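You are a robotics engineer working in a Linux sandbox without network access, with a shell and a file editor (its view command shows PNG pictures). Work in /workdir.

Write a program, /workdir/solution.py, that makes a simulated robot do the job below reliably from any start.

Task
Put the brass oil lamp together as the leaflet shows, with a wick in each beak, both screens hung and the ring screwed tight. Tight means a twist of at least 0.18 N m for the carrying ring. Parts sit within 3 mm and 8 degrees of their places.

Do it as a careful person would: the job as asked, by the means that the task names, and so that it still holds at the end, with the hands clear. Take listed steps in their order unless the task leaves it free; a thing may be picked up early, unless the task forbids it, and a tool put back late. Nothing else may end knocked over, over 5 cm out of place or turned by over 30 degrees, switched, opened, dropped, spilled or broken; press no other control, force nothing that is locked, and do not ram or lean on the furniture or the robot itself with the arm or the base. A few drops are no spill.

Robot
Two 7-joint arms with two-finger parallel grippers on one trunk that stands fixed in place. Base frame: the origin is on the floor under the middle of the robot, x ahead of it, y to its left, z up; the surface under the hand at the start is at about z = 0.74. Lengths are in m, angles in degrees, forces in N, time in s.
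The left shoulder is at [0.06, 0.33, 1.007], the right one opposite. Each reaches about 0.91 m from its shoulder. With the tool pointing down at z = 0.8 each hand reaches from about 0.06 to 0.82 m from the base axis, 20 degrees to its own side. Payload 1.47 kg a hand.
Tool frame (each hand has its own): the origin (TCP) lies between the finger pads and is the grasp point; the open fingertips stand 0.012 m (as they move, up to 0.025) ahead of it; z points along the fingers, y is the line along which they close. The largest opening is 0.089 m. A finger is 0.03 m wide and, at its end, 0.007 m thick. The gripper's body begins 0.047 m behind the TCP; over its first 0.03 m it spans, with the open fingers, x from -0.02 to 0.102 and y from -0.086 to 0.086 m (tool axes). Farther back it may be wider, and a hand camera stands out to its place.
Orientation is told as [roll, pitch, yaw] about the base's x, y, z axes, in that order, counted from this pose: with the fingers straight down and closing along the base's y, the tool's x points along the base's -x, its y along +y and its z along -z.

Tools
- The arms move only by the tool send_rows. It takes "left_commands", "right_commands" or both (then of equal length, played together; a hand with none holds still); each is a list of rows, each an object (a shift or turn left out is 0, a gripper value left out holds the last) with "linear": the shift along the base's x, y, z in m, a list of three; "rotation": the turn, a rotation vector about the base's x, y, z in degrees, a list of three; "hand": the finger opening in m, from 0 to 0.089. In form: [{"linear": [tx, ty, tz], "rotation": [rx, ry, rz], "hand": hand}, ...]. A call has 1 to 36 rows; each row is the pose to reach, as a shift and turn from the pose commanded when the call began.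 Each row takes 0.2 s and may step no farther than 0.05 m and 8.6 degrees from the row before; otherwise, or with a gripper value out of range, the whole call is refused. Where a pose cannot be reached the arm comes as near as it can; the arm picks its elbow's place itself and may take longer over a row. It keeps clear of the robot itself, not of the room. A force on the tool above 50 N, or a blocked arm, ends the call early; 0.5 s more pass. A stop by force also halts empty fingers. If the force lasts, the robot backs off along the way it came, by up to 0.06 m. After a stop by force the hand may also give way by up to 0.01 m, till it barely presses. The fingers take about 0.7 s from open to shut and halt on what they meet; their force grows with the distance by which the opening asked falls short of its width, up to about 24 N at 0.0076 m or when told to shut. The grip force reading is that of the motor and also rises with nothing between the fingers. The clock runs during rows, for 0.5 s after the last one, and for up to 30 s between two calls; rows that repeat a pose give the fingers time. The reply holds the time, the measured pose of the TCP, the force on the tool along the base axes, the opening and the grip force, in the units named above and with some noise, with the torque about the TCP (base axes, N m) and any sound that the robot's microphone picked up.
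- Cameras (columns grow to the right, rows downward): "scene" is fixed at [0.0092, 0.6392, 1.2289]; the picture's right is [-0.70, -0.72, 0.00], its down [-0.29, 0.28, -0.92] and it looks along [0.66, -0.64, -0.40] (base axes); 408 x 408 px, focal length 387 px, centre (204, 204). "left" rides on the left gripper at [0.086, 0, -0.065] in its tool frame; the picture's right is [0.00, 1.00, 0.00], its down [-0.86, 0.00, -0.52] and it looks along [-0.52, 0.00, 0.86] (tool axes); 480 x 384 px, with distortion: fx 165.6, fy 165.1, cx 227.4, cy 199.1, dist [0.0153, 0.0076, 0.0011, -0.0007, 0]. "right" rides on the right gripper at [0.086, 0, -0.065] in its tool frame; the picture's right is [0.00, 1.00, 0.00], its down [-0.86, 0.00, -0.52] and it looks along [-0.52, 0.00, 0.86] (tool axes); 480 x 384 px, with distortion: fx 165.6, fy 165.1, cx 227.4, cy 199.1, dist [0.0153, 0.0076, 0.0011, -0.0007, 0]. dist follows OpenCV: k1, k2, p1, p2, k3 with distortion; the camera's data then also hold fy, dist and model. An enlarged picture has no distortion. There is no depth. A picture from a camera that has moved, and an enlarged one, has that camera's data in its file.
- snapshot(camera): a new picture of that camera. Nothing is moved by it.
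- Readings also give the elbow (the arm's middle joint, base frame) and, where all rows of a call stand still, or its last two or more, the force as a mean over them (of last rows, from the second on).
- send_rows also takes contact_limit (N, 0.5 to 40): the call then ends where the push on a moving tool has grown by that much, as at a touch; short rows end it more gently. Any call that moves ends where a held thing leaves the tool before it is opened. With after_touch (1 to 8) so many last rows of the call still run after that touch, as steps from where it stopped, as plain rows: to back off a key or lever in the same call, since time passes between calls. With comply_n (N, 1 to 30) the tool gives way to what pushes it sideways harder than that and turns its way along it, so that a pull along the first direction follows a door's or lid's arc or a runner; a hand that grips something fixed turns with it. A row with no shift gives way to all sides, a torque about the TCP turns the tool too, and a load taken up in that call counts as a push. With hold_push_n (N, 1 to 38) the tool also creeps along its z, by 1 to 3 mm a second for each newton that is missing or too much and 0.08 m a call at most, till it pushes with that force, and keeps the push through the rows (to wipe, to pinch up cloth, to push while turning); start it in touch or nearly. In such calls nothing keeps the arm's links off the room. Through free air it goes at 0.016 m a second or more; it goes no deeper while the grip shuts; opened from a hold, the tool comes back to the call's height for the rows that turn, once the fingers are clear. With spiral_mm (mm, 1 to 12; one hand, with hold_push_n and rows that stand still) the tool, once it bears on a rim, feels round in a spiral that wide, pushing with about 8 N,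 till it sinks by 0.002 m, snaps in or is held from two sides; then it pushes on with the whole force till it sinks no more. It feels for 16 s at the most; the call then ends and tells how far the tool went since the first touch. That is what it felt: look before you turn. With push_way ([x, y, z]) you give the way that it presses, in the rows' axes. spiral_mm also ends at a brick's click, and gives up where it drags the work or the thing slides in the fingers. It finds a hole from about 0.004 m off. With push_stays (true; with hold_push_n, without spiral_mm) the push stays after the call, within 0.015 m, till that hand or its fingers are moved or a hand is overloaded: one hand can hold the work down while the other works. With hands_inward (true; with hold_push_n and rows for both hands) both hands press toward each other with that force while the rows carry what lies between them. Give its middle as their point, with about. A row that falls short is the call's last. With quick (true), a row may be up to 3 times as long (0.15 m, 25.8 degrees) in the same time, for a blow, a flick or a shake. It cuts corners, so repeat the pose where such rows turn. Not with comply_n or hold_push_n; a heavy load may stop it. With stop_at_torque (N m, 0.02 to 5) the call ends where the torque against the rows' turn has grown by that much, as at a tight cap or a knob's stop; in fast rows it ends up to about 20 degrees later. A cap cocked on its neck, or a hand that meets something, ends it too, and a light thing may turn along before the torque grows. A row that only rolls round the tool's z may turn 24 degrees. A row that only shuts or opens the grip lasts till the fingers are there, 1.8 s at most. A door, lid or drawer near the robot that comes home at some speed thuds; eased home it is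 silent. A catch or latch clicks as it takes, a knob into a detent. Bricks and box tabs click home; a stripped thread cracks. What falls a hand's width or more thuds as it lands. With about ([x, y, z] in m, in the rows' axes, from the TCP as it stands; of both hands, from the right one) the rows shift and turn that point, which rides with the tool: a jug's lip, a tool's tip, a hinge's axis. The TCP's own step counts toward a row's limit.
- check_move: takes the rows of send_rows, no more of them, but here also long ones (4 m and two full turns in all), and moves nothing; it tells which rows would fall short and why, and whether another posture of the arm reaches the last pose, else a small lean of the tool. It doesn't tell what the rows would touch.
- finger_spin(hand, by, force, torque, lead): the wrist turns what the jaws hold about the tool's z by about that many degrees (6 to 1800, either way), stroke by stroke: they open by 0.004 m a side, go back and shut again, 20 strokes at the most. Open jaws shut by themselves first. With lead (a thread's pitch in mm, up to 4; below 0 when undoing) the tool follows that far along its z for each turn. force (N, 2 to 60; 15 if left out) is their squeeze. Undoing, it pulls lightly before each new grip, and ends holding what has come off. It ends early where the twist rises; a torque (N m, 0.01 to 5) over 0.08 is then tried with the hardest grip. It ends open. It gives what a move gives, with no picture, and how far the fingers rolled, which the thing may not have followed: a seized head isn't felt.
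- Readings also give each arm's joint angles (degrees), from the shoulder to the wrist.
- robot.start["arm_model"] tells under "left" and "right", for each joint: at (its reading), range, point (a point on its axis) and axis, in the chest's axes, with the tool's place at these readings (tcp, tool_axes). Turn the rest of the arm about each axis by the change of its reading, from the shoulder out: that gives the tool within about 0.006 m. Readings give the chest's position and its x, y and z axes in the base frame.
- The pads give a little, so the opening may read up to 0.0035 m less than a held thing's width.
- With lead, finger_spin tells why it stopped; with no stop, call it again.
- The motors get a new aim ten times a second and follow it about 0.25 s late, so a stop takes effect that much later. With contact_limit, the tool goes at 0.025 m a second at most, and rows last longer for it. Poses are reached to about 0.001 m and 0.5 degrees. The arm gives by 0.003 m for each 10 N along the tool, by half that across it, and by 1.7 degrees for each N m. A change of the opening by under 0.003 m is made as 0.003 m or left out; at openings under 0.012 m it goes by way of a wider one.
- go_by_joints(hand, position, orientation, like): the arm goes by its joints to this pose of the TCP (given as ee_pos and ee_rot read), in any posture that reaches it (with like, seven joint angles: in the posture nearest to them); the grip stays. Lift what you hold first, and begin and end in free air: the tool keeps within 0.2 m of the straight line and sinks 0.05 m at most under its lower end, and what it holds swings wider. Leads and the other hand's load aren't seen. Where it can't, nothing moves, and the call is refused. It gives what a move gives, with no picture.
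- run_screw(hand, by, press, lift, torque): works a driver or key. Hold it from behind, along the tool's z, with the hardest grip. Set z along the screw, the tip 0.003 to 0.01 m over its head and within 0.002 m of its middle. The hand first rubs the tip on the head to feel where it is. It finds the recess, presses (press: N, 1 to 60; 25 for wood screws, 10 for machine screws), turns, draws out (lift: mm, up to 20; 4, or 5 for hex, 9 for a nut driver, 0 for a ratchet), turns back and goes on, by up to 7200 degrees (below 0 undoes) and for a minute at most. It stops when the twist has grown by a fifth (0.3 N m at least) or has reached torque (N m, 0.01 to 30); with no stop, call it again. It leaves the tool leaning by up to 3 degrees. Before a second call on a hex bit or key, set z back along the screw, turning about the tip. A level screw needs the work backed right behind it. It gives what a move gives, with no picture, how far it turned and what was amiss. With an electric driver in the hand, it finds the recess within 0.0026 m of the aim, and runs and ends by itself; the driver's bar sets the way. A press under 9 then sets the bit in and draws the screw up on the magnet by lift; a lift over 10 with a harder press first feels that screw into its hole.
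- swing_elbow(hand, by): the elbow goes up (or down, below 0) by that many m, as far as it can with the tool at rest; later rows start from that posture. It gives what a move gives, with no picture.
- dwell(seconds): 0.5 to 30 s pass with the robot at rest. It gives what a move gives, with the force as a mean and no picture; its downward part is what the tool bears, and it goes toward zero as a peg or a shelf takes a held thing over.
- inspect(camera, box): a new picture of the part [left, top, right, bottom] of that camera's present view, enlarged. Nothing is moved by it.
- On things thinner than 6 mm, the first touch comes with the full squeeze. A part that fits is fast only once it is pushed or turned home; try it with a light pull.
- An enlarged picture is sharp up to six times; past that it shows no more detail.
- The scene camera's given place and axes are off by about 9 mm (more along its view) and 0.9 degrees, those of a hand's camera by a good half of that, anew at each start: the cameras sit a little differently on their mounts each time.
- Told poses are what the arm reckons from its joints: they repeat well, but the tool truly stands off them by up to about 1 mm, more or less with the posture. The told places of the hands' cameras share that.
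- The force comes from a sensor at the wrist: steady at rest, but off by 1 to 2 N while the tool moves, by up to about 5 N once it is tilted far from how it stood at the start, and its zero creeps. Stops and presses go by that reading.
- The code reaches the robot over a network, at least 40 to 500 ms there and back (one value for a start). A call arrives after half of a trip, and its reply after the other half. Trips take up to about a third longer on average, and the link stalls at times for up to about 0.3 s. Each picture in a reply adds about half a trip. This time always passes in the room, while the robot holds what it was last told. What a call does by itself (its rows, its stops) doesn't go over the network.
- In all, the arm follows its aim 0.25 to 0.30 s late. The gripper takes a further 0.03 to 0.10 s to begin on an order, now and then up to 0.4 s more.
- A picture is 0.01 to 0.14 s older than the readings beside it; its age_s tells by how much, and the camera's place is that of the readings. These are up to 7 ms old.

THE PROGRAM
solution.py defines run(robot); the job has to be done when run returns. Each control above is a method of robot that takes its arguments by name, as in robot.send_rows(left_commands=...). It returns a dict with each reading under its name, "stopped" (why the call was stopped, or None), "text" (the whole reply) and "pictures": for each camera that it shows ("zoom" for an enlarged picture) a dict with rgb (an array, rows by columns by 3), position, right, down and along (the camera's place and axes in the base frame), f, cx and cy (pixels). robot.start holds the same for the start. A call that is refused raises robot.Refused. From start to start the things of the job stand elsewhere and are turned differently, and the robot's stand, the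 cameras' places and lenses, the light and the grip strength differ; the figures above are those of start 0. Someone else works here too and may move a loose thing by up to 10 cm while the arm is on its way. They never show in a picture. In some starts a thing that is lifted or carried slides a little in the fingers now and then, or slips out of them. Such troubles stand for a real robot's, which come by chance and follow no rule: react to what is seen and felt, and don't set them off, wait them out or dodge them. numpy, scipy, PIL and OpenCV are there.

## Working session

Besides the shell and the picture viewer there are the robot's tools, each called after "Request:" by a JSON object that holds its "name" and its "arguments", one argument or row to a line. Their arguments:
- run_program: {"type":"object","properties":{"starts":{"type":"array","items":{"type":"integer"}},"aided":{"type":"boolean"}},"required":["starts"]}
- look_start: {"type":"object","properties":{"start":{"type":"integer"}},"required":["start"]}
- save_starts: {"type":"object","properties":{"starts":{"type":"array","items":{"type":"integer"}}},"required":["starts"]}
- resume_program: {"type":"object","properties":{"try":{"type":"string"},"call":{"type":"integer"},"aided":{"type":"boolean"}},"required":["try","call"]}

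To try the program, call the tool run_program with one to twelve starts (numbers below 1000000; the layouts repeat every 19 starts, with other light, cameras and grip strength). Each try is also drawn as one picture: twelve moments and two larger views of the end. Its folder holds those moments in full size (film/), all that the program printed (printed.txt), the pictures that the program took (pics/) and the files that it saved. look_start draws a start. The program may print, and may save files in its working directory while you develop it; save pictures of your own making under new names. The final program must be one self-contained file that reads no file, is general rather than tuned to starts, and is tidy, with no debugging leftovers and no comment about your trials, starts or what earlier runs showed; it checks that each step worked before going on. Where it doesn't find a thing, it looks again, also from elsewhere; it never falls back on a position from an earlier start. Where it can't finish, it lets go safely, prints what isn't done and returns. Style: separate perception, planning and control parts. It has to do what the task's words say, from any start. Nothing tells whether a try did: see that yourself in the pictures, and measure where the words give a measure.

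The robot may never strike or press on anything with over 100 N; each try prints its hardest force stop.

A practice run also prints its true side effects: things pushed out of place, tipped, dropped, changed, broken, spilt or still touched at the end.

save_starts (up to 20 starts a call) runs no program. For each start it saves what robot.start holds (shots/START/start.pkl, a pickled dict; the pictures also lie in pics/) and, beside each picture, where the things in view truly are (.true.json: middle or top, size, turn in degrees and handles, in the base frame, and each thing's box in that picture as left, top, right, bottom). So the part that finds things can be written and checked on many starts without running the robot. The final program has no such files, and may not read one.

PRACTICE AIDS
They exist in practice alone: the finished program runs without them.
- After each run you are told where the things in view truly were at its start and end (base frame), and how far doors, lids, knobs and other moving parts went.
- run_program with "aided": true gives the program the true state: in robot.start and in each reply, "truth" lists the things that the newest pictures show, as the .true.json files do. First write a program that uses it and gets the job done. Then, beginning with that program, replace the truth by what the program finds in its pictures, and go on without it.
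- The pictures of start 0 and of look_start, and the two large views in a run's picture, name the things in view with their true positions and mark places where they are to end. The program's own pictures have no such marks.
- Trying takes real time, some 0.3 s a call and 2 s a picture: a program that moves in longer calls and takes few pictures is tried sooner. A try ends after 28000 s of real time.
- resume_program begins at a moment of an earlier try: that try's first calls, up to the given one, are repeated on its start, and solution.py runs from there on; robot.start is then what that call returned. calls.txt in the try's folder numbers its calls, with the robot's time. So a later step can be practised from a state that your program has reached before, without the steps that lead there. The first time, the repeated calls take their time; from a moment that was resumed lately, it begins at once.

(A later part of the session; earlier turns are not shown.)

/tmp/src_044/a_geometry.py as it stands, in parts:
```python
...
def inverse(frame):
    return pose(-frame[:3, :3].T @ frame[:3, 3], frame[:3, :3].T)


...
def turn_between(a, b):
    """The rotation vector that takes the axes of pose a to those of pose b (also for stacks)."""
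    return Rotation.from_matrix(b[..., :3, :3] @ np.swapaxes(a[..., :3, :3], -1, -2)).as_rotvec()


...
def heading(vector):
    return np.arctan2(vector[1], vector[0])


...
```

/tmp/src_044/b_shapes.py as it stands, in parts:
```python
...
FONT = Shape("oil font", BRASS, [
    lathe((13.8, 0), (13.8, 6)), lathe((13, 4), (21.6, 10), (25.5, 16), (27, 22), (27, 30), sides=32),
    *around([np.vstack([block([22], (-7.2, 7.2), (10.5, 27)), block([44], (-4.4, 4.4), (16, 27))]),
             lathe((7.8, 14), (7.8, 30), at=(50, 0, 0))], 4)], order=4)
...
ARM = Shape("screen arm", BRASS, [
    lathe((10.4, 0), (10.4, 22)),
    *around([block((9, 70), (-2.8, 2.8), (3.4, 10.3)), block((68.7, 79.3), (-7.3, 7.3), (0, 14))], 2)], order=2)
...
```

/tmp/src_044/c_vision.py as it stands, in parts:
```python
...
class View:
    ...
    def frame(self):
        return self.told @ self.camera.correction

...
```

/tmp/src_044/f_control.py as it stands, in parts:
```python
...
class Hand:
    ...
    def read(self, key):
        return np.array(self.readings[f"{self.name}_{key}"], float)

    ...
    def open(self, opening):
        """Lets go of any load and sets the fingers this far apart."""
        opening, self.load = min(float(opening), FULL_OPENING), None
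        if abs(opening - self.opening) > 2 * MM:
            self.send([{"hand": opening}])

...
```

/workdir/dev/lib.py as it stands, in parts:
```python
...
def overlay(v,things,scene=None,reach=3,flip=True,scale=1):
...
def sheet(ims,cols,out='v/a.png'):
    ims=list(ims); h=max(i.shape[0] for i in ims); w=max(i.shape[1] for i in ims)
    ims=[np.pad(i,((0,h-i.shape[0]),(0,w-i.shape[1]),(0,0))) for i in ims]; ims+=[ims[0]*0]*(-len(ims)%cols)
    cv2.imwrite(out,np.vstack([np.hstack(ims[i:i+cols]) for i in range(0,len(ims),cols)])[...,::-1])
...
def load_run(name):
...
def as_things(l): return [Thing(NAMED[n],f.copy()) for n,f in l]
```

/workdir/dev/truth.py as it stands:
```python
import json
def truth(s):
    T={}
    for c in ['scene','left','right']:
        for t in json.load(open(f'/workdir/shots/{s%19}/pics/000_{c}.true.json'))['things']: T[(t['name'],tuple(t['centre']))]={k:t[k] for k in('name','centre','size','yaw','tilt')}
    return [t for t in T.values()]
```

```bash
cd /workdir; cat src/c_vision_track.py; sed -n 465,560p runs/045_start254/log.txt | cut -c1-220
```

```text
# ======================================================================================
# Perception: keeping track of known things
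# ======================================================================================

ON_TABLE = np.array([4 * MM, 4 * MM, 0.05 * MM, 0.03 * DEG, 0.03 * DEG, 8 * DEG])
ON_ROD = np.array([0.1 * MM, 0.1 * MM, 0.05 * MM, 0.03 * DEG, 0.03 * DEG, 8 * DEG])
IN_SEAT = np.array([0.7 * MM, 0.7 * MM, 1.5 * MM, 2 * DEG, 2 * DEG, 4 * DEG])
IN_HAND = np.array([1.5 * MM, 0.7 * MM, 1.5 * MM, 0.15 * DEG, 0.4 * DEG, 0.15 * DEG])
ARM_TIP, SCREEN_HANG = 3 * DEG, twist(np.r_[0, 0, 0, 0, 4.5 * DEG, 0], (-8.7 * MM, 0, 12.3 * MM))
SLID = np.array([2 * MM, 0.7 * MM, 2 * MM, DEG, 6 * DEG, DEG])


def settle(thing):
    """Sets a thing that all but touches the table onto it, and gives a round one its standard roll and way up."""
    if thing.shape is BEAD and thing.frame[2, 2] < 0:
        thing.frame = thing.frame @ twist(np.r_[0, 0, 0, np.pi * X], BEAD.middle)
    if not thing.shape.order and thing.frame[2, 2] < 0.99:
        thing.frame = thing.frame @ spin(Z, heading(thing.frame[2, :2]))
    if abs(over_table(thing)) < 3 * MM:
        thing.frame = raised(thing.frame, -over_table(thing))
    return thing


def on_table(shape, frame):
    """A thing that a fit may slide along the table, and turn if its turn can be seen."""
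    return Thing(shape, frame, ON_TABLE if shape.order or abs(frame[2, 2]) < 0.99 else np.r_[ON_TABLE[:5], 0.01 * DEG])


def visible_fill(thing, views, scene):
    """How much of a thing's inside has its colour, where no hand and nothing wooden hides it."""
    points, values = carry(thing.frame, thing.shape.core), []
    for view in views:
        likeness, shown = sample(view, view.colours[thing.shape.colour][0], points)
        values += list(likeness[shown & ~view.hidden(points, [other for other in scene if other.shape.colour == WOOD])])
    return np.mean(values) if len(values) > 5 else 1.0


def confirm(part, views, scene):
    """Refines the place of a thing on the table. Returns False if the views show that it isn't there."""
    trial = on_table(part.shape, part.frame)
    others = [thing for thing in scene if thing is not part]
    fit([trial], views, others, (5, 3, 2, 1.5, 1))
    support = trial.support if trial.seen > 20 else 0.4
    if support < 0.4 or support + visible_fill(trial, views, others) < 0.95:
        return False
    if trial.seen > 20:
        part.frame = trial.frame
    return True


def find_again(thing, views, scene, table):
    """Whether the views show a standing thing, where it was or elsewhere. Its pose is brought up to date."""
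    if confirm(thing, views, scene):
        return True
    for found in find_shape(thing.shape, 1, views, [other for other in scene if other is not thing], table):
        thing.frame = found.frame
        return True
    return False


def as_one(members):
    """Parts of the lamp as one thing that stands on the table and turns about the rod."""
    base = pose((*members[0].frame[:2, 3], TABLE_TOP))
    shape = joined("lamp", [(part.shape, inverse(base) @ part.frame) for part in members])
    shape.middle = shape.middle * Z
    return on_table(shape, base)


def shift_members(members, body):
    """Lets parts of the lamp follow the thing that was made of them and has been fitted."""
    base = pose((*members[0].frame[:2, 3], TABLE_TOP))
    motion = pose((*body.frame[:2, 3], TABLE_TOP)) @ spin(Z, heading(body.frame[:2, 0])) @ inverse(base)
    for part in members:
        part.frame = motion @ part.frame


def levelled(arm):
    """The screen arm's pose without its tip."""
    return pose(arm.middle) @ spin(Z, heading(arm.frame[:2, 0])) @ pose(-ARM.middle)


def balance_arm(lamp):
    """Lets the screens hang in their sockets' play, and the arm tip on the rod if it carries only one."""
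    screens = [part for part in lamp if part.shape is SCREEN]
    for arm in (part for part in lamp if part.shape is ARM):
        behind = any((screen.middle - arm.middle) @ arm.frame[:3, 0] < 0 for screen in screens[:1])
        tip = twist(np.r_[0, 0, 0, 0, ARM_TIP * (len(screens) == 1), 0], ARM.middle)
        arm.frame = levelled(arm) @ spin(Z, np.pi * behind) @ tip
        for screen, turn in zip(screens, symmetries(ARM)):
            screen.frame = arm.frame @ turn @ SCREEN_SOCKET @ SCREEN_HANG


def locate_turning(lamp, views, scene):
    """Refines how the font and the screen arm, with what they carry, are turned on the rod."""
    for host, guest in ((FONT, WICK), (ARM, SCREEN)):
        if members := [part for part in lamp if part.shape in (host, guest)]:
            rigid = [part for part in members if part.shape is not SCREEN]
            best, others = replace(as_one(rigid), give=ON_ROD), [thing for thing in scene if thing not in rigid]
            start = best.frame
            fit([best], views, others, (3, 3, 3, 3, 2, 1, 1))
            least = max(best.support + 0.15, 0.6)
            for turn in np.r_[-42:43:6] if best.support < 0.7 and best.seen > 20 else ():
                trial = replace(best, frame=start @ spin(Z, turn * DEG))
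                fit([trial], views, others, (4, 3, 2, 1, 1))
                if trial.support > least and trial.seen > 0.5 * best.seen:
                    best, least = trial, trial.support
            shift_members(members, best)


def locate_lamp(lamp, views, scene, held=()):
    """Refines the poses of the lamp, of its font and arm, and of any held thing. Returns whether the lamp is there.

    They are found in the reckoning of the arm that took the first view.
    """
    cameras = [view.loosen() for view in views[1:]]
    rigid = [part for part in lamp if part.shape not in (SCREEN, RING)]
    body = as_one(rigid)
    others = [thing for thing in scene if thing not in rigid]
    fit([body, *held], views, others + [body, *held], (6, 4, 3, 2, 1.5, 1, 1), cameras)
    if body.seen > 40 and body.support < 0.35:
        return False
    shift_members(lamp, body)
    locate_turning(lamp, views, scene + list(held))
    return True


def locate_load(load, tool, views, scene):
    """A held part, ready to be fitted: where it is meant to be, or where it has slid or turned to in the fingers."""
    others, closing = [thing for thing in scene if thing is not load], tool[:3, 1]
    best = held = Thing(load.shape, load.frame, IN_HAND, tool[:3, :3])
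    fit([held], views, others, (4, 3, 2, 1.5, 1))
    slides = [twist(np.r_[drop * MM * (closing * closing[2] - Z), turn * DEG * closing], tool[:3, 3]) @ load.frame
              for drop in (2, 7, 12) for turn in (0, -12, 12)]
    spins = [load.frame @ spin(Z, turn * DEG) for turn in np.r_[-25:26:5] if turn and load.shape in (FONT, ARM)]
    enough = max(80 if held.support > 0.4 else 50, 0.6 * held.seen)
    for frame in slides + spins if held.support < 0.8 else ():
        trial = Thing(load.shape, frame, SLID, tool[:3, :3])
        fit([trial], views, others, (4, 3, 2, 1.5, 1))
        trial.support -= 0.1 + 8 * norm(trial.middle - load.middle) + 0.2 * norm(turn_between(load.frame, trial.frame))
        if trial.seen > enough and trial.support > max(best.support, 0.5):
            best = trial
    return replace(best, frame=load.frame if best is held else best.frame, give=IN_HAND)


def own_fill(part, views, scene):
    """The area that a part would fill in the views with no other brass behind it, and the share of brass there."""
    area = brass = 0.0
    for view in (view for view in views if view.may_show(part)):
        depth, (pixels, hulls) = view.project(part.middle)[1], view.hulls(part.shape, part.frame)
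        inside, clutter = np.zeros(view.size[::-1], np.uint8), surroundings(part, view, scene)[0]
        for i, hull in hulls.items():
            paint(inside if i < len(part.shape.pieces) else clutter, pixels, {i: hull})
        rim = np.ones([2 * int(0.8 * MM * view.f / max(depth, 0.05)) + 1] * 2)
        spots = 2 * np.argwhere((cv2.erode(inside, rim) > cv2.dilate(clutter, rim))[::2, ::2])[:, ::-1]
        if len(spots):
            spots = spots[~view.hidden(carry(view.frame, depth * view.rays(spots)))]
            area += len(spots) * (2 * depth / view.f) ** 2
            brass += view.colours[BRASS][0][spots[:, 1], spots[:, 0]].sum() * (2 * depth / view.f) ** 2
    return area, brass / max(area, 1e-12)


def seen_in_seat(part, views, scene):
    """Whether a part is where it should sit on the lamp, or None if the views can't tell."""
    trial = Thing(part.shape, part.frame, IN_SEAT)
    fit([trial], views, [thing for thing in scene if thing is not part], (3, 2.5, 2, 1.5, 1))
    shift, tilt = norm(trial.middle - part.middle), norm(np.cross(trial.frame[:3, 2], part.frame[:3, 2]))
    if trial.seen >= 12 and not (shift < 4 * MM and tilt < 12 * DEG and trial.support > 0.35):
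        return False
    area, share = own_fill(part, views, scene)
    return bool(share > 0.3) if area > 20 * MM * MM else None
  349 t670 r rows n=5 P[554.6 -76.1 984.7] F[ 0.1  0.2 -0.4] T[ 5.  5. -5.] g64.0 
  350 t670 r zoom [133, 134, 318, 282] 
  351 t670 l zoom [187, 230, 267, 294] 
LAMP#72 | foot [ 0.7 -0.2] | font -0.3 | arm -0.1 
SEATED screen True d[-0.5 -0.4  0.1] r[-1.4  0.3 -1.4] s0.86/81
MOUNT_NEXT screen
PICK <right grip [5] cost 0.1 at [ 535.  -155.4  769.9] z[-0.  0. -1.]> 
  352 t681 r joints  P[ 593.  -409.2  916.8] F[ 0.   0.  -0.2] T[ 1.  2. -1.] g64.0 
  353 t684 r joints  P[ 534.8 -155.9  855.1] F[-0.2  0.5  0.2] T[-7. -2.  1.] g64.0 
  354 t684 r zoom [171, 136, 286, 228] 
CONFIRM screen True d[ 0.4 -0.2  0. ] r[-0.   0.   1.2]
  355 t687 r rows n=11 contact_limit=4 P[ 535.9 -155.3  807.6] F[0.1 0.  0.2] T[0. 2. 2.] g64.0 
  356 t687 r zoom [155, 151, 300, 267] 
CONFIRM screen True d[-0.  -0.1  0. ] r[-0.   0.   0.3]
  357 t690 r rows n=12 contact_limit=4 P[ 535.2 -155.6  769.4] F[-0.3  0.2 -0.1] T[-4. -3.  0.] g64.0 
  358 t692 r rows n=1 P[ 535.3 -155.5  770.4] F[-0.5  0.1 -0.4] T[-3. -6.  1.] g47.9 
  359 t695 r rows n=9 P[ 534.9 -155.3  854.4] F[ 0.  -0.2 -0.4] T[4. 2. 0.] g47.9 
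PUT_ON <right grip [] cost 1.0 at [445.1  93.4 919.3] z[ 0.5 -0.8 -0.4]> 
  360 t698 r joints  P[ 535.9 -156.6  915. ] F[-0.1  0.  -0.4] T[-1.  0.  1.] g47.9 
  361 t699 r joints dq [ 6.4 -0.1 -6.2  0.2 -0.2 -0.   0.3] P[ 386.2 -114.4 1019.8] F[ 0.2  0.1 -0.7] T[-4.  6.  2.] g47.9 
  362 t701 r joints  P[445.6  93.6 983.4] F[-0.1  0.  -0.5] T[-4. -3.  3.] g47.9 
  363 t701 r zoom [50, 36, 405, 320] 
  364 t701 l zoom [181, 225, 261, 289] 
LOCATE#75 screen d[-0.3  0.2  1.3] r[0. 0. 0.] s0.62/61 | foot [ 0.4 -0.8] | font 1.9 | arm 2.5 
  365 t704 r rows n=8 P[440.6  90.2 955.1] F[-0.3  0.3 -0.8] T[-10.  -7.   3.] g47.9 
  366 t704 r zoom [94, 100, 364, 316] 
  367 t704 l zoom [179, 220, 259, 284] 
LOCATE#76 screen d[-0.3  0.3  1.9] r[ 0.   0.1 -0. ] s0.87/71 | foot [ 4.  -3.4] | font -1.4 | arm -0.8 
  368 t707 r rows n=3 P[444.6  90.9 949.9] F[ 0.   0.8 -0.4] T[-8. -1. -5.] g47.9 
  369 t710 r rows n=34 contact_limit=4.5 P[445.1  90.3 938. ] F[-0.2  0.2  1. ] T[-12.  -9.   2.] g47.9 STOP stopped in row 13 (right hand): the force on the tool changed by as much as was asked; the commanded pose now l
  370 t716 r rows n=2 hold_push_n=5 spiral_mm=2.5 push_way=[0, 0, -1] P[442.7  94.5 923.6] F[ 0.8 -0.1  1.4] T[-8. -2. -7.] g47.9 STOP stopped in row 2 (right hand): it sank and bears again, or is held from two sides; th
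  371 t718 r rows n=4 P[444.3  95.7 927. ] F[ 0.1  0.5 -0.5] T[-9. -3. -4.] g47.9 
  372 t719 r rows n=1 P[444.5  95.4 927.4] F[ 0.1  0.4 -0.1] T[-8. -2. -3.] g64.0 
  373 t720 r rows n=5 P[444.6  94.9 984.5] F[0.8 0.5 0.4] T[ -2.   5. -11.] g64.0 
  374 t720 r zoom [123, 49, 338, 221] 
  375 t720 l zoom [182, 221, 262, 285] 
LAMP#77 | foot [-3.1  0.6] | font 0.4 | arm 0.4 
SEATED screen False d[0.1 4.4 2. ] r[ 2.6  1.3 -1.8] s1.00/113
  376 t724 r joints  P[ 461.6 -247.2 1100. ] F[-0.4  0.5  0.5] T[-1. -2. 11.] g64.0 
  377 t726 r joints  P[ 309.7 -380.  1109.3] F[-0.2  0.2 -0.2] T[-5. -3. -2.] g64.0 
  378 t727 r rows n=1 P[ 309.9 -379.9 1110. ] F[ 0.2  0.3 -0.4] T[-4.  2. -2.] g88.9 
  379 t729 l joints  P[ 419.   127.2 1055.2] F[0.3 0.5 0.8] T[-9.  7. -1.] g88.9 
  380 t729 l zoom [179, 163, 269, 235] 
  381 t736 l joints  P[ 459.5   70.7 1071.5] F[0.2 0.2 0.6] T[-4.  0.  1.] g88.9 
  382 t736 l zoom [178, 161, 283, 245] 
  383 t738 l joints dq [-8.6  0.   8.5 -0.  -0.1 -0.   0.1] P[ 417.6   13.  1054.6] F[0.3 0.7 0.6] T[-13.   5.   1.] g88.9 
  384 t738 l zoom [170, 152, 295, 252] 
  385 t741 l joints  P[ 503.    61.1 1065.1] F[0.2 0.4 0.6] T[-7.  3.  0.] g88.9 
  386 t741 l zoom [155, 158, 275, 254] 
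SEATED screen False d[-0.1  4.1 -0.9] r[-1.9 -0.3 -0.4] s0.61/252
MISHAP in put_on the screen is not seen in its seat
MISHAP in mount_next the screen is not seen in its seat
TAKE_STOCK 
  387 t746 l joints  P[ 449.8  248.9 1062. ] F[0.3 0.3 0.9] T[-6.  4. -1.] g88.9 
  388 t746 l zoom [32, 70, 232, 230] 
  389 t746 l zoom [222, 70, 422, 230] 
  390 t750 l joints  P[ 575.2  195.2 1074.9] F[0.2 0.2 0.9] T[-5.  4. -1.] g88.9 
  391 t750 l zoom [32, 70, 232, 230] 
  392 t750 l zoom [222, 70, 422, 230] 
  393 t754 l joints  P[ 695.2  231.3 1050.4] F[0.3 0.3 1.3] T[-6.  5. -1.] g88.9 
  394 t754 l zoom [32, 70, 232, 230] 
  395 t754 l zoom [222, 70, 422, 230] 
  396 t756 l joints  P[ 555.7  277.  1060.6] F[0.3 0.1 0.6] T[-3.  5. -1.] g88.9 
  397 t756 l zoom [32, 70, 232, 230] 
  398 t756 l zoom [222, 70, 422, 230] 
  399 t759 l joints  P[ 310.7  379.5 1109.9] F[0.4 0.1 0.4] T[-1.  5. -1.] g88.9 
  400 t765 r joints  P[ 449.4 -232.7 1061.5] F[ 0.3 -0.1 -0.4] T[0. 5. 0.] g88.9 
  401 t765 r zoom [32, 70, 232, 230] 
  402 t765 r zoom [222, 70, 422, 230] 
  403 t767 r joints  P[ 576.  -179.5 1074.8] F[0.  0.4 0. ] T[-9.  0.  0.] g88.9 
  404 t767 r zoom [32, 70, 232, 230] 
  405 t767 r zoom [222, 70, 422, 230] 
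  406 t771 r joints  P[ 695.3 -215.1 1050.4] F[ 0.  -0.2 -0.3] T[0. 0. 0.] g88.9 
  407 t771 r zoom [32, 70, 232, 230] 
  408 t771 r zoom [222, 70, 422, 230] 
  409 t773 r joints  P[ 555.1 -262.4 1060. ] F[ 0.2 -0.2 -0.1] T[0. 5. 0.] g88.9 
  410 t773 r zoom [32, 70, 232, 230] 
  411 t773 r zoom [222, 70, 422, 230] 
  412 t778 r joints  P[ 310.1 -380.  1109.3] F[0. 0. 0.] T[-3. -2. -2.] g88.9 
  413 t778 l zoom [154, 179, 299, 295] 
  414 t778 r zoom [157, 184, 287, 288] 
LAMP#82 | foot [ 0.7 -2.6] | font 0.3 | arm 4.2 
SEATED screen False d[ 0.1 -0.1 -0.7] r[-0.1 -0.1  0.2] s0.11/49
  415 t782 l joints  P[ 410.2  125.1 1055. ] F[0.2 0.3 1. ] T[-3.  5. -1.] g88.9 
  416 t782 l zoom [174, 161, 269, 237] 
  417 t788 l joints  P[ 450.9   68.1 1071.3] F[0.4 0.3 1. ] T[-5.  1.  1.] g88.9 
  418 t788 l zoom [180, 162, 280, 242] 
  419 t791 l joints dq [-8.7  0.   8.7 -0.1 -0.2  0.3 -0.1] P[ 409.6   10.5 1054.7] F[0.4 0.5 1.1] T[-12.   6.  -1.] g88.9 
  420 t791 l zoom [169, 151, 294, 251] 
  421 t794 l joints  P[ 495.1   58.7 1064.5] F[0.1 0.1 0.9] T[-4.  0.  0.] g88.9 
  422 t794 l zoom [157, 158, 277, 254] 
SEATED screen False d[0.5 0.  2.6] r[-1.3  1.1 -2.4] s0.33/225
  423 t806 l joints  P[ 528.9  201.1 1003.9] F[0.3 0.  0.6] T[-1.  1. -1.] g88.9 
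  424 t809 l joints  P[ 517.5  344.1 1061.8] F[ 0.2 -0.1  0.6] T[ 1.  3. -1.] g88.9 
  425 t809 l zoom [32, 70, 232, 230] 
  426 t809 l zoom [222, 70, 422, 230] 
```

```bash
cd /workdir; cat dev/lib.py dev/wlog.py dev/wrap.py dev/final.py; ls runs/045_start254 runs/045_start254/pics | head -40
```

```text
import pickle,re,time,sys,glob,os
os.chdir('/workdir')
for f in sorted(glob.glob(os.environ.get('SRC','src')+'/*.py')): exec(compile(open(f).read(),f,'exec'))
np.set_printoptions(precision=2,suppress=True,linewidth=200)
exec(open('dev/truth.py').read())
def survey(s):
    L=pickle.load(open(f'runs/01{3+(s>9)}_start{s}/log.pkl','rb')); cams={e['hand']:Camera.of(e['pic'],e['tool']) for e in L[:2]}
    B=hand_boxes(.089); bl=lambda e:(e['tool']@B[0][:-2],B[1][:-2]+MM)
    W=[View([e['pic']],cams[e['hand']],bl(e)) for e in L[:2]]
    for v in W: learn_table_colour(v)
    return W,[View([a['pic'],b['pic']],cams[a['hand']],bl(a)) for a,b in zip(L[2::2],L[3::2])],cams
def overlay(v,things,scene=None,reach=3,flip=True,scale=1):
    im=cv2.resize(v.rgb,None,fx=scale,fy=scale,interpolation=cv2.INTER_CUBIC)
    for t in things:
        e=trace(t,v,*surroundings(t,v,scene or things),spacing=3)
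        if e is None: continue
        seek(e,v,t.shape.colour,reach)
        for p,o,w in zip(e.pixels,e.offsets,e.weights):
            q=np.round((p+.5)*scale-.5).astype(int); im[q[1]:q[1]+scale,q[0]:q[0]+scale]=(0,255,0) if w>.5 and abs(o)<1.5 else (255,0,255)
    return im[::-1,::-1] if flip else im
def wire(v,th,K=1,im=None):
    im=cv2.resize(v.rgb,None,fx=K,fy=K,interpolation=cv2.INTER_CUBIC) if im is None else im
    for t in th:
        if not v.may_show(t): continue
        px,hs=v.hulls(t.shape,t.frame); px=(px+.5)*K-.5
        for h in hs.values(): cv2.polylines(im,[np.round(np.clip(px[h],-1e4,1e4)*8).astype(np.int32)],True,(0,255,255),1,cv2.LINE_AA,3)
    return im
def sheet(ims,cols,out='v/a.png'):
    ims=list(ims); h=max(i.shape[0] for i in ims); w=max(i.shape[1] for i in ims)
    ims=[np.pad(i,((0,h-i.shape[0]),(0,w-i.shape[1]),(0,0))) for i in ims]; ims+=[ims[0]*0]*(-len(ims)%cols)
    cv2.imwrite(out,np.vstack([np.hstack(ims[i:i+cols]) for i in range(0,len(ims),cols)])[...,::-1])
def crop(v,P,half,size=240,th=()):
    px,d=v.project(np.array(P)); r=half*v.f/d; k=size/2/r
    import copy; u=copy.copy(v); u.f=v.f*k; u.centre=(v.centre-px)*k+size/2; u.size=np.array([size,size])
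    u.rgb=cv2.warpAffine(v.rgb,np.array([[k,0,size/2-k*px[0]],[0,k,size/2-k*px[1]]]),(size,size),flags=cv2.INTER_CUBIC)
    return wire(u,th)[::-1,::-1]
KIND={'lamp foot':FOOT,'lamp baluster':BALUSTER,'drip dish':DISH,'brass bead':BEAD,'oil font':FONT,'wick holder':WICK,'domed cover':COVER,'screen arm':ARM,'wick stand':STAND,'screen rest':REST,'carrying ring':RING,'lamp screen':SCREEN}
def tilt_of(t): return np.degrees(np.arccos(np.clip(t.frame[2,2],-1,1)))
NAMED={s.name:s for s in (*STOCK,LEAFLET)}
def saved(s):
    W,V,cams=survey(s); d=pickle.load(open(f'dev/scene{s}.pkl','rb'))
    for h,c in cams.items(): c.correction=d['corr'][h]
    return V,[Thing(NAMED[n],f) for n,f in d['things']],Table(**d['table'])
NAMED[UNSEEN.name]=UNSEEN
def load_run(name):
    import copy
    d=pickle.load(open(f'runs/{name}/log.pkl','rb')); cams={}
    def view(n,shared=False):
        e=d['views'][n]; v=View.__new__(View); v.rgb=cv2.imdecode(e['rgb'],1); v.told,v.f,v.centre,v.size,v.blinds=(e[k] for k in('told','f','centre','size','blinds'))
        c=Camera(**copy.deepcopy(e['camera'])); last=[x for x in d['views'].values() if x['hand']==e['hand']][-1]['camera']
        if c.table_colour is None: c.table_colour=last['table_colour']
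        v.camera=cams.setdefault(e['hand'],Camera(**copy.deepcopy(last))) if shared else c; v.hand=e['hand']; v.truth=e['truth']; v.n=n; v.tool=e['tool']; return v
    return d,view,cams
def as_things(l): return [Thing(NAMED[n],f.copy()) for n,f in l]
# world_at(run, n): the planner's world at a logged view
__name__='x'
exec(open('/workdir/dev/tplan.py').read())
def world_at(run,n):
    d=pickle.load(open(f'runs/{run}/log.pkl','rb')); s=int(run.split('start')[1])%19; st=pickle.load(open(f'shots/{s}/start.pkl','rb'))
    n=max(k for k in d['views'] if k<=n)
    w=World(Table(**d['table']),[H(st,x) for x in('left','right')],as_things(d['views'][n]['things']))
    foot=w.loose(FOOT)[0]; w.site=foot.frame[:3,3].copy()
    w.lamp=[foot]+sorted([t for t in w.things if t is not foot and t.shape.colour==BRASS and t.middle[2]>.79 and norm((t.middle-foot.middle)[:2])<.1],key=lambda t:ORDER.index(t.shape))
    for h in w.hands: h.camera=None; h.q=h.home=plan_home(w,h)
    return w


# ---------------- development logging (not part of the final program) ----------------
import pickle as _pickle, time as _time, traceback as _traceback
np.set_printoptions(precision=1, suppress=True, linewidth=250)
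_LOG, _TXT, _N, _TRUTH = [], open("log.txt", "w"), [0], {}
def _say(*a):
    print(*a, file=_TXT, flush=True)
_call = Hand.call
def _logged_call(self, control, **k):
    _N[0] += 1
    before = self.tool
    try:
        return _call(self, control, **k)
    finally:
        r, name = self.readings, "zoom" if "camera" in k else "joints" if "like" in k else "rows" if any("commands" in x for x in k) else "other"
        if name == "zoom": extra = k["box"]
        elif name == "joints": extra = f"dq {np.degrees(self.q) - k['like']}" if abs(np.degrees(self.q) - k["like"]).max() > 4 else ""
        else: extra = " ".join(f"{a}={len(b) if 'commands' in a else b}" for a, b in k.items()).replace(self.name + "_commands", "n")
        if name != "zoom":
            extra = f"{extra} P{self.tool[:3, 3] * 1000} F{self.read('ft_force')} T{self.read('wrist_torque') * 100} g{self.opening * 1000:.1f}"
        _say(f"  {_N[0]} t{r['time']:.0f} {self.name[0]} {name} {extra} {'STOP ' + str(r['stopped'])[:250] if r['stopped'] else ''}")
        t = r.get("text", "")
        for line in t.split("\n"):
            if ("sound" in line.lower() or "short" in line.lower() or "heard" in line.lower()) and name != "zoom": _say("     >>", line[:200])
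Hand.call = _logged_call
def _view(v): return dict(rgb=cv2.imencode(".png", v.rgb)[1], told=v.told, f=v.f, centre=v.centre, size=v.size, blinds=v.blinds, camera=dict(vars(v.camera)))
def _things(ts): return [(t.shape.name, t.frame.copy()) for t in ts]
_view_through = view_through
def view_through(world, hand, windows):
    v = _view_through(world, hand, windows); v.truth = hand.readings.get("truth"); v.n = _N[0]; _W[:] = [world]
    _VIEWS[_N[0]] = dict(_view(v), truth=v.truth, hand=hand.name, tool=hand.tool, things=_things(world.things), gap=hand.opening)
    return v
_W, _VIEWS, _KNOWN = [], {}, []
def _delta(a, b, axes=np.eye(3), at=(0, 0, 0)): return f"d{(carry(b, at) - carry(a, at)) @ axes * 1000} r{np.degrees(turn_between(a, b)) @ axes}"
_confirm = confirm
def confirm(part, views, scene):
    before, rec = part.frame, dict(kind="confirm", views=[v.n for v in views], scene=_things(scene), shape=part.shape.name, part=scene.index(part) if part in scene else None)
    ok = _confirm(part, views, scene)
    if len(views) < 3 or not ok: _say(f"CONFIRM {part.shape.name} {ok} {_delta(before, part.frame, at=part.shape.middle)}")
    _LOG.append(dict(rec, ok=ok, after=part.frame)); return ok
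_locate_load = locate_load
_LAST = {}
def locate_load(load, tool, views, scene):
    held = _locate_load(load, tool, views, scene)
    _LAST.update(load=load, frame=load.frame, tool=tool)
    if held.frame is not load.frame: _say(f"SLID {load.shape.name} {_delta(load.frame, held.frame, tool[:3, :3], load.shape.middle)} sup {held.support:.2f}/{held.seen}")
    return held
_locate_lamp = locate_lamp
def locate_lamp(lamp, views, scene, held=()):
    before = [t.frame for t in lamp]
    ok = _locate_lamp(lamp, views, scene, held)
    msg = [f"{h.shape.name.split()[-1]} {_delta(_LAST['frame'], h.frame, _LAST['tool'][:3, :3], h.shape.middle)} s{h.support:.2f}/{h.seen}" for h in held]
    msg += [f"| {t.shape.name.split()[-1]} " + (f"{(t.frame - b)[:2, 3] * 1000}" if t.shape is FOOT else f"{np.degrees(turn_between(b, t.frame))[2]:.1f}") for t, b in zip(lamp, before) if t.shape in (FOOT, FONT, ARM)]
    _say(f"LOCATE#{len(_LOG)}" if held else f"LAMP#{len(_LOG)}", *msg, "" if ok else "NO LAMP")
    sc = list(scene) + list(held)
    _LOG.append(dict(kind="locate", views=[v.n for v in views], after=_things(sc), lamp=[sc.index(t) for t in lamp], part=len(sc) - 1 if held else sc.index(lamp[-1]),
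                     held=held[0].frame if held else lamp[-1].frame, corr=[v.frame for v in views], before=before)); return ok
_seen_in_seat = seen_in_seat
def seen_in_seat(part, views, scene):
    ok = _seen_in_seat(part, views, scene)
    t = Thing(part.shape, part.frame, IN_SEAT); fit([t], views, [x for x in scene if x is not part], (3, 2.5, 2, 1.5, 1))
    _say(f"SEATED {part.shape.name} {ok} {_delta(part.frame, t.frame, at=part.shape.middle)} s{t.support:.2f}/{t.seen}"); return ok
_find_rest = find_rest
def find_rest(shape, views, scene, table):
    f = _find_rest(shape, views, scene, table)
    tr = [t for t in (views[-1].truth or []) if f and "centre" in t and t["name"][-4:] == shape.name[-4:] and norm(np.array(t["centre"]) - f.middle) < .03] if views else []
    _say(f"REST#{len(_LOG)} {shape.name} n{len(views)}", f and f"{f.middle * 1000} t{np.degrees(np.arccos(np.clip(f.frame[2, 2], -1, 1))):.0f} m{merit(f, views):.2f}", [(t["centre"], t["tilt"]) for t in tr])
    _say("   rivals", [(fallen, round(merit(t, views), 2), round(np.degrees(np.arccos(np.clip(t.frame[2, 2], -1, 1))))) for fallen in (False, True) for t in find_shape(shape, 1, views, scene, table, fallen)])
    _LOG.append(dict(kind="rest", views=[v.n for v in views], scene=_things(scene), shape=shape.name, after=f and f.frame)); return f
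def _announce(name):
    f = globals()[name]
    def g(*a, **k):
        t0 = _time.process_time()
        def tell(x):
            if isinstance(x, Reach): return f"<{x.hand.name} grip {[i for s in GRIPS for i, g in enumerate(GRIPS[s]) if g is x.grip]} cost {x.cost:.1f} at {x.way[-1][:3, 3] * 1000} z{x.way[-1][:3, 2]}>"
            return x.name if isinstance(x, (Shape, Hand)) else x.shape.name if isinstance(x, Thing) else ""
        _say(name.upper(), *filter(None, map(tell, a)), getattr(next_shape(a[0]), "name", "") if name == "mount_next" else "")
        try:
            result = f(*a, **k)
            if name in ("take_stock", "first_look"): _say("STOCK missing", [x.name for x in missing(a[0].things)], *[f"{t.shape.name.split()[-1]}{t.middle * 1000}t{np.degrees(np.arccos(np.clip(t.frame[2, 2], -1, 1))):.0f}" for t in a[0].loose() if name == "take_stock" and t.seen and t.shape.colour == BRASS and t not in _KNOWN]); _KNOWN[:] = a[0].things
            return result
        except Mishap as e:
            _say("MISHAP in", name, e); raise
    globals()[name] = g
for _name in "first_look take_stock make_room mount_next pick pass_over put_on screw_down put_down unload plan_clearing nudge last_look shift_foot retighten".split():
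    if _name in globals(): _announce(_name)
_assemble = assemble
def assemble(world):
    try:
        return _assemble(world)
    except Exception:
        _say("TRACE", _traceback.format_exc()); raise
_run = run
def run(robot):
    t0 = _time.process_time()
    try:
        _run(robot)
    except Exception:
        _say(_traceback.format_exc()); print(_traceback.format_exc()[-900:])
    finally:
        w = _W[0] if _W else None
        _say("END cpu", round(_time.process_time() - t0), "calls", _N[0])
        _pickle.dump(dict(log=_LOG, views=_VIEWS, things=w and _things(w.things), table=w and vars(w.table)), open("log.pkl", "wb"))
import re,sys,glob
for f in sorted(glob.glob(f'/workdir/runs/{sys.argv[1]}_*/log.txt')):
    t=open(f).read(); i=t.rfind('\nSCREW_DOWN'); z=[float(m.split()[-1]) for m in re.findall(r' T\[([^\]]*)\]',t[i:])] if i>0 else [0]
    base=sorted(z)[len(z)//2]
    print(f.split('/')[-2],'ring',round(max(z)-base),'|',len(re.findall('^NUDGE',t,re.M)),'nudges',len(re.findall('SEATED.*False',t)),'denied',re.findall('END.*',t))
runs/045_start254:
calls.txt
film
film.png
log.pkl
log.txt
pics
printed.txt
solution.py

runs/045_start254/pics:
000_left.json
000_left.png
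000_right.json
000_right.png
000_scene.json
000_scene.png
004_zoom.json
004_zoom.png
007_zoom.json
007_zoom.png
011_zoom.json
011_zoom.png
012_zoom.json
012_zoom.png
014_zoom.json
014_zoom.png
015_zoom.json
015_zoom.png
018_zoom.json
018_zoom.png
019_zoom.json
019_zoom.png
021_zoom.json
021_zoom.png
022_zoom.json
022_zoom.png
026_zoom.json
026_zoom.png
027_zoom.json
```

```bash
cd /workdir; export OMP_NUM_THREADS=1 OPENBLAS_NUM_THREADS=1; cat > /tmp/a1.py <<'E'
exec(open('/workdir/dev/lib.py').read())
d,view,cams=load_run('045_start254')
ims=[]
for k in (75,76,77):
    r=d['log'][k]; th=as_things(r['after'])
    print(k,r['views'],[ (th[i].shape.name,(th[i].middle*1000).round(1)) for i in r['lamp'][:1]], [(x.shape.name,np.degrees(heading(x.frame[:2,0])).round(1)) for x in th if x.shape in (FONT,ARM)])
    for n,c in zip(r['views'],r['corr']):
        v=view(n); 
        print(n,v.size,(v.frame-c)[:3,3]*1000,np.degrees(turn_between(v.frame,c)))
        v.camera.correction=inverse(v.told)@c if hasattr(v.camera,'correction') else None
        ims.append(overlay(v,[th[i] for i in r['lamp']]+[th[r['part']]],th))
sheet(ims,2)
E
python /tmp/a1.py; cat runs/045_start254/printed.txt | tail -30 | cut -c1-200; sed -n 1,305p src/c_vision.py
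```

```text
75 [363, 364] [('foot', array([500.2,   7.7, 844.5]))] [('screen arm', np.float64(-54.6)), ('oil font', np.float64(34.6))]
363 [480 384] [0. 0. 0.] [0. 0. 0.]
364 [480 384] [-0.8  -0.34 -0.12] [0.02 0.01 0.08]
76 [366, 367] [('foot', array([504.2,   4.3, 844.5]))] [('screen arm', np.float64(-55.4)), ('oil font', np.float64(33.3))]
366 [480 384] [0. 0. 0.] [0. 0. 0.]
367 [480 384] [-2.11  0.2  -0.79] [-0.11 -0.08  0.17]
77 [374, 375] [('foot', array([501.1,   4.9, 844.5]))] [('screen arm', np.float64(-56.4)), ('oil font', np.float64(33.7))]
374 [480 384] [0. 0. 0.] [0. 0. 0.]
375 [480 384] [-0.67  0.29 -0.43] [-0.08 -0.04  0.04]
Trying again: the oil font slipped out of the fingers.
Trying again: the screen is not seen in its seat.
Trying again: no screen is to be seen.
Trying again: no screen is to be seen.
Trying again: no screen is to be seen.
Trying again: no screen is to be seen.
Trying again: no screen is to be seen.
Trying again: no screen is to be seen.
Trying again: no screen is to be seen.
Giving up: no screen is to be seen.
Not done: screen not mounted, carrying ring not mounted, ring not tight.

# ======================================================================================
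# Perception: pictures, outlines and pose fitting
# ======================================================================================

FREE = np.array([1, 1, 1, 3, 3, 3.0])
UPRIGHT = np.array([1, 1, 0.05 * MM, 0.03 * DEG, 0.03 * DEG, 3])
MOUNT_PLAY = np.array([6 * MM, 6 * MM, 10 * MM] + [0.8 * DEG] * 3)
ARM_PLAY = np.array([1.5 * MM] * 3 + [0.15 * DEG] * 3)


@dataclass(eq=False)
class Thing:
    """A shape at a pose. `give` says how far a fit may take it: three shifts and three turns, along `axes`.

    It is not `certain` while it is being handled; `rest` is then the pose in which it lay.
    """
    shape: Shape
    frame: np.ndarray
    give: np.ndarray = field(default_factory=FREE.copy)
    axes: np.ndarray = field(default_factory=lambda: np.eye(3))
    support: float = 0.0
    seen: int = 0
    certain: bool = True
    rest: np.ndarray = None

    @property
    def middle(self):
        return carry(self.frame, self.shape.middle)

    @property
    def cloud(self):
        return np.c_[carry(self.frame, self.shape.cloud[:, :3]), self.shape.cloud[:, 3]]

    def boxes(self, margin):
        """The poses and half sizes of its pieces' bounding boxes, grown by a margin."""
        return self.frame @ self.shape.boxes[0], self.shape.boxes[1] + margin


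@dataclass(eq=False)
class Camera:
    """A hand's camera: where the robot says it rides, what fits add to that, and the table's colour in it."""
    told: np.ndarray
    lens: tuple
    size: np.ndarray
    correction: np.ndarray = field(default_factory=pose)
    play: np.ndarray = field(default_factory=MOUNT_PLAY.copy)
    table_colour: np.ndarray = None

    @classmethod
    def of(cls, picture, tool):
        return cls(inverse(tool) @ picture_pose(picture), (picture["f"], picture["cx"], picture["cy"]),
                   np.array(picture["rgb"].shape[1::-1]))

    def window(self, tool, points):
        """The part of the camera's field, of the same format, that shows the points from this tool pose."""
        local = carry(inverse(tool @ self.told @ self.correction), points)
        pixels = np.clip(self.lens[0] * local[:, :2] / np.maximum(local[:, 2:], 0.01) + self.lens[1:], 0, self.size)
        low, high = pixels.min(axis=0), pixels.max(axis=0)
        size = self.size / 96 * np.clip(np.ceil(96 * np.max((high - low) / self.size)), 16, 96)
        corner = np.clip((low + high - size) // 2, 0, self.size - size)
        return np.r_[corner, corner + size]


def picture_pose(picture):
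    axes = np.array([picture["right"], picture["down"], picture["along"]], float).T
    return pose(picture["position"], Rotation.from_matrix(axes).as_matrix())


def ramp(values, low, high):
    return np.clip((values - low) / (high - low), 0, 1)


class View:
    """Enlarged pictures from one place of a hand's camera, joined. `blinds` are the hands, as boxes."""

    def __init__(self, pictures, camera, blinds):
        self.camera, self.blinds = camera, blinds
        self.told, self.f = picture_pose(pictures[0]), pictures[0]["f"]
        centres = np.array([(picture["cx"], picture["cy"]) for picture in pictures]) - 0.5
        self.centre = centres.max(axis=0)
        self.size = (self.centre - centres.min(axis=0) + pictures[0]["rgb"].shape[1::-1]).astype(int)
        self.rgb = np.zeros((*self.size[::-1], 3), np.uint8)
        for picture, centre in zip(pictures, centres):
            shift = np.c_[np.eye(2), self.centre - centre]
            cv2.warpAffine(picture["rgb"], shift, self.size.tolist(), self.rgb, borderMode=cv2.BORDER_TRANSPARENT)

    @property
    def frame(self):
        return self.told @ self.camera.correction

    def loosen(self):
        """Gives the view a camera of its own, which a fit may shift by what the two arms disagree."""
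        self.told, self.camera = self.frame, replace(self.camera, correction=np.eye(4), play=ARM_PLAY)
        return self.camera

    def project(self, points):
        """Pixels and depths of points."""
        local = carry(inverse(self.frame), points)
        return self.f * local[..., :2] / np.maximum(local[..., 2:], 1e-3) + self.centre, local[..., 2]

    def rays(self, pixels):
        """The points at unit depth that show at these pixels, in the camera's frame."""
        return np.c_[(pixels - self.centre) / self.f, np.ones(len(pixels))]

    def meet(self, pixels, heights):
        """Where the rays through pixels reach these heights."""
        frame = self.frame
        rays = self.rays(np.atleast_2d(pixels)) @ frame[:3, :3].T
        return frame[:3, 3] + rays * ((heights - frame[2, 3]) / np.minimum(rays[:, 2], -1e-3))[:, None]

    def holds(self, pixels, margin=0):
        return np.all((pixels >= margin) & (pixels <= self.size - 1 - margin), axis=-1)

    @cached_property
    def colours(self):
        """For each material: how much each pixel looks like it (0 to 1), and a channel that steps at its edges."""
        rgb = cv2.GaussianBlur(self.rgb.astype(np.float32), (0, 0), 0.7)
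        red, green, blue = cv2.split(rgb / self.camera.table_colour.astype(np.float32))
        yellow, ruddy = (green - blue) / (green + 0.12), (red - green) / (green + 0.12)
        glint = np.maximum(ramp(rgb[..., 0], 240, 252) * ramp(rgb[..., 1], 228, 248), ramp(green, 1.38, 1.52))
        wood = ramp(ruddy - 0.55 * yellow, 0.05, 0.13) * ramp(yellow, -0.08, -0.02)
        brass = np.maximum(ramp(yellow, 0.14, 0.34) * (1 - wood), glint)
        paper = ramp(-yellow, 0.03, 0.09) * ramp(yellow, -0.3, -0.22) * ramp(green, 0.3, 0.45)
        board = ramp(-abs(yellow - 0.02), -0.11, -0.06) * ramp(-abs(ruddy), -0.08, -0.04) * ramp(green, 0.3, 0.45)
        return {BRASS: (brass, np.maximum(green - blue + 0.35 * (green - red), 0.45 * glint)), WOOD: (wood, wood),
                PAPER: (paper, paper), BOARD: (board, board)}

    @cached_property
    def detail(self):
        """How sharply the colour changes at each pixel."""
        logs = np.log(cv2.GaussianBlur(self.rgb.astype(np.float32), (0, 0), 0.8) + 20)
        return np.minimum(cv2.morphologyEx(logs, cv2.MORPH_GRADIENT, np.ones((3, 3))).mean(axis=2), 0.25)

    def hulls(self, shape, frame):
        """The pixels of a shape's vertices, and for each piece in view the vertices on its outline."""
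        pixels, depths = self.project(carry(frame, shape.vertices))
        starts, ends, flat = shape.ends[:-1], shape.ends[1:], pixels.astype(np.float32)
        low, high = np.minimum.reduceat(pixels, starts), np.maximum.reduceat(pixels, starts)
        shown = np.all((high > 0) & (low < self.size), axis=1) & (np.minimum.reduceat(depths, starts) > 0.02)
        return pixels, {i: starts[i] + cv2.convexHull(flat[starts[i]:ends[i]], returnPoints=False)[:, 0]
                        for i in np.flatnonzero(shown)}

    def may_show(self, thing):
        pixel, depth = self.project(thing.middle)
        reach = thing.shape.radius
        return depth > -reach and (depth < 2 * reach or self.holds(pixel, -2 * self.f * reach / depth))

    def cover(self, things):
        """The mask of the pixels that the things cover."""
        mask = np.zeros(self.size[::-1], np.uint8)
        for thing in things:
            if self.may_show(thing):
                paint(mask, *self.hulls(thing.shape, thing.frame))
        return mask

    def hidden(self, points, things=()):
        """Which points a hand or one of the wooden things hides."""
        poses, halves = merged([self.blinds] + [thing.boxes(-MM) for thing in things])
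        eye = self.frame[:3, 3]
        origins = np.einsum("bi,bij->bj", eye - poses[:, :3, 3], poses[:, :3, :3])
        rates = 1 / (np.einsum("ni,bij->nbj", points - eye, poses[:, :3, :3]) + 1e-12)
        near, far = (-halves - origins) * rates, (halves - origins) * rates
        enter, leave = np.minimum(near, far).max(axis=2), np.maximum(near, far).min(axis=2)
        return np.any((enter < leave) & (enter < 1) & (enter > 0), axis=1)


def paint(mask, pixels, hulls):
    for hull in hulls.values():
        cv2.fillConvexPoly(mask, np.round(np.clip(pixels[hull], -2e4, 2e4) * 8).astype(np.int32), 1, shift=3)


def lookup(image, pixels, interpolation=cv2.INTER_LINEAR):
    pixels = np.asarray(pixels, np.float32)
    grid = pixels.reshape(len(pixels), -1, 2)
    found = cv2.remap(image, grid, None, interpolation, borderMode=cv2.BORDER_REPLICATE)
    return found.reshape(pixels.shape[:-1] + image.shape[2:])


@dataclass
class Edges:
    """Points of an outline: where they are, their pixels and outward directions, and what the picture says."""
    points: np.ndarray
    pixels: np.ndarray
    normals: np.ndarray
    offsets: np.ndarray = None
    weights: np.ndarray = None


def trace(thing, view, clutter, wooden, spacing=4.0):
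    """The points of a thing's outline that should show against another colour, or None."""
    if not view.may_show(thing):
        return None
    pixels, hulls = view.hulls(thing.shape, thing.frame)
    own = [hull for i, hull in hulls.items() if i < len(thing.shape.pieces)]
    if not own:
        return None
    a, b = np.concatenate(own), np.concatenate([np.roll(hull, -1) for hull in own])
    lengths = norm(pixels[b] - pixels[a])
    run = np.cumsum(lengths)
    stations = np.arange(spacing / 2, run[-1], spacing)
    k = np.searchsorted(run, stations)
    a, b, share = a[k], b[k], (1 - (run[k] - stations) / lengths[k])[:, None]
    vertices = carry(thing.frame, thing.shape.vertices)
    points = vertices[a] * (1 - share) + vertices[b] * share
    spots, normals = view.project(points)[0], unit(pixels[b] - pixels[a])[:, ::-1] * (1, -1)
    keep = np.flatnonzero(view.holds(spots, 5))
    if len(keep) == 0:
        return None
    mask = clutter.copy()
    paint(mask, pixels, hulls)
    probes = spots[keep, None] + normals[keep, None] * np.array([2.0, 4.0])[:, None]
    keep = keep[~lookup(mask, probes, cv2.INTER_NEAREST).any(axis=1)]
    if len(keep):
        keep = keep[~view.hidden(points[keep], wooden)]
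    if len(keep) < 4:
        return None
    return Edges(points[keep], spots[keep], normals[keep])


def seek(edges, view, colour, reach):
    """Finds, along each outline point's normal, where the colour ends. `reach` is in pixels."""
    likeness, channel = view.colours[colour]
    steps = np.arange(-np.ceil(reach) - 3, np.ceil(reach) + 4)
    across = edges.normals[:, ::-1] * (1, -1)
    line = edges.pixels[:, None] + edges.normals[:, None] * steps[:, None]
    likeness = sum(lookup(likeness, line + side * across[:, None]) for side in (-0.7, 0.7)) / 2
    channel = sum(lookup(channel, line + side * across[:, None]) for side in (-0.7, 0.7)) / 2
    contrast = (likeness[:, 1:-5] + likeness[:, 2:-4] - likeness[:, 4:-2] - likeness[:, 5:-1]) / 2
    best = np.argmax(contrast * (1 - 0.5 * (steps[3:-3] / (reach + 1)) ** 2), axis=1)
    rows = np.arange(len(best))
    window = best[:, None] + np.arange(6)
    slopes = np.maximum(-np.diff(channel, axis=1), 0)[rows[:, None], window] ** 2 + 1e-9
    edges.offsets = (slopes * (steps[window] + 0.5)).sum(axis=1) / slopes.sum(axis=1)
    edges.weights = ramp(contrast[rows, best], 0.15, 0.5)
    return edges


def leverage(edges, view):
    """Pixels along the normal that each outline point moves for each metre along x, y and z."""
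    frame = view.frame
    local = carry(inverse(frame), edges.points)
    rates = np.c_[edges.normals, -np.sum(edges.normals * local[:, :2], axis=1) / local[:, 2]]
    return (view.f * rates / local[:, 2:]) @ frame[:3, :3].T


def surroundings(thing, view, scene):
    """The mask of what is not to be mistaken for the thing in a view, and the wooden things that may hide it."""
    others = [other for other in scene if other is not thing and other.shape.colour != PAPER]
    near = [other for other in others if other.shape.colour == BRASS or thing.shape.colour != BRASS]
    return cv2.dilate(view.cover(near), np.ones((3, 3))), [other for other in others if other.shape.colour == WOOD]


def fit(things, views, scene, reaches=(6, 4, 2, 1.5, 1), cameras=()):
    """Moves the things (and the given cameras) until their outlines meet the edges in the views.

    `reaches` are the search widths in mm, one for each round. Afterwards each thing's `support` is
    the share of its outline that lies on an edge, and `seen` the number of points that count.
    """
    size = 6 * (len(things) + len(cameras))
    pairs = [(i, view, surroundings(thing, view, scene)) for i, thing in enumerate(things)
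             for view in views if view.may_show(thing)]
    anchors = [thing.frame for thing in things]
    springs = [np.kron(np.eye(2), thing.axes) / thing.give for thing in things] + [np.diag(1 / c.play) for c in cameras]
    stiffness = block_diag(*[spring @ spring.T for spring in springs])
    damping = np.diag(np.tile([1 / (5 * MM)] * 3 + [1 / (6 * DEG)] * 3, size // 6) ** 2)
    for reach in (*reaches, None):
        blocks, hits = [], np.zeros((len(things), 2))
        for i, view, around_it in pairs:
            edges = trace(things[i], view, *around_it)
            if edges is None:
                continue
            per_mm = view.f * MM / np.median(view.project(edges.points)[1])
            width = max((reach or 1) * per_mm, 2.5)
            seek(edges, view, things[i].shape.colour, width)
            hits[i] += np.sum(edges.weights * (abs(edges.offsets) < max(1.5, 0.7 * per_mm))), len(edges.weights)
            rates = leverage(edges, view)
            columns, rows = list(range(6 * i, 6 * i + 6)), [rates, np.cross(edges.points - things[i].middle, rates)]
            if view.camera in cameras:
                first = 6 * (len(things) + cameras.index(view.camera))
                turn, eye = view.frame[:3, :3], view.frame[:3, 3]
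                columns += range(first, first + 6)
                rows += [-rates @ turn, -np.cross(edges.points - eye, rates) @ turn]
            blocks.append((columns, np.hstack(rows), edges, width, max(0.8, 0.25 * per_mm)))
        if reach is None:
            break
        pulls = [np.r_[carry(a, t.shape.middle) - t.middle, turn_between(t.frame, a)] for t, a in zip(things, anchors)]
        pulls += [-np.r_[c.correction[:3, 3], turn_between(np.eye(4), c.correction)] for c in cameras]
        step = np.zeros(size)
        for narrowing in (0.7, 0.45, 0.3):
            normal, right = stiffness + damping, stiffness @ np.concatenate(pulls)
            for columns, rows, edges, width, noise in blocks:
                misses = (edges.offsets - rows @ step[columns]) / max(narrowing * width, noise)
                weighted = rows * (edges.weights / (1 + misses ** 2) ** 2 / (2 * noise) ** 2)[:, None]
                normal[np.ix_(columns, columns)] += weighted.T @ rows
                right[columns] += weighted.T @ edges.offsets
            step = np.linalg.solve(normal, right)
        step = step.reshape(-1, 6)
        for thing, move in zip(things, step):
            thing.frame = twist(move, thing.middle) @ thing.frame
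        for camera, move in zip(cameras, step[len(things):]):
            camera.correction = camera.correction @ twist(move)
    for thing, (good, count) in zip(things, hits):
        thing.support, thing.seen = good / max(count, 1), int(count)
```

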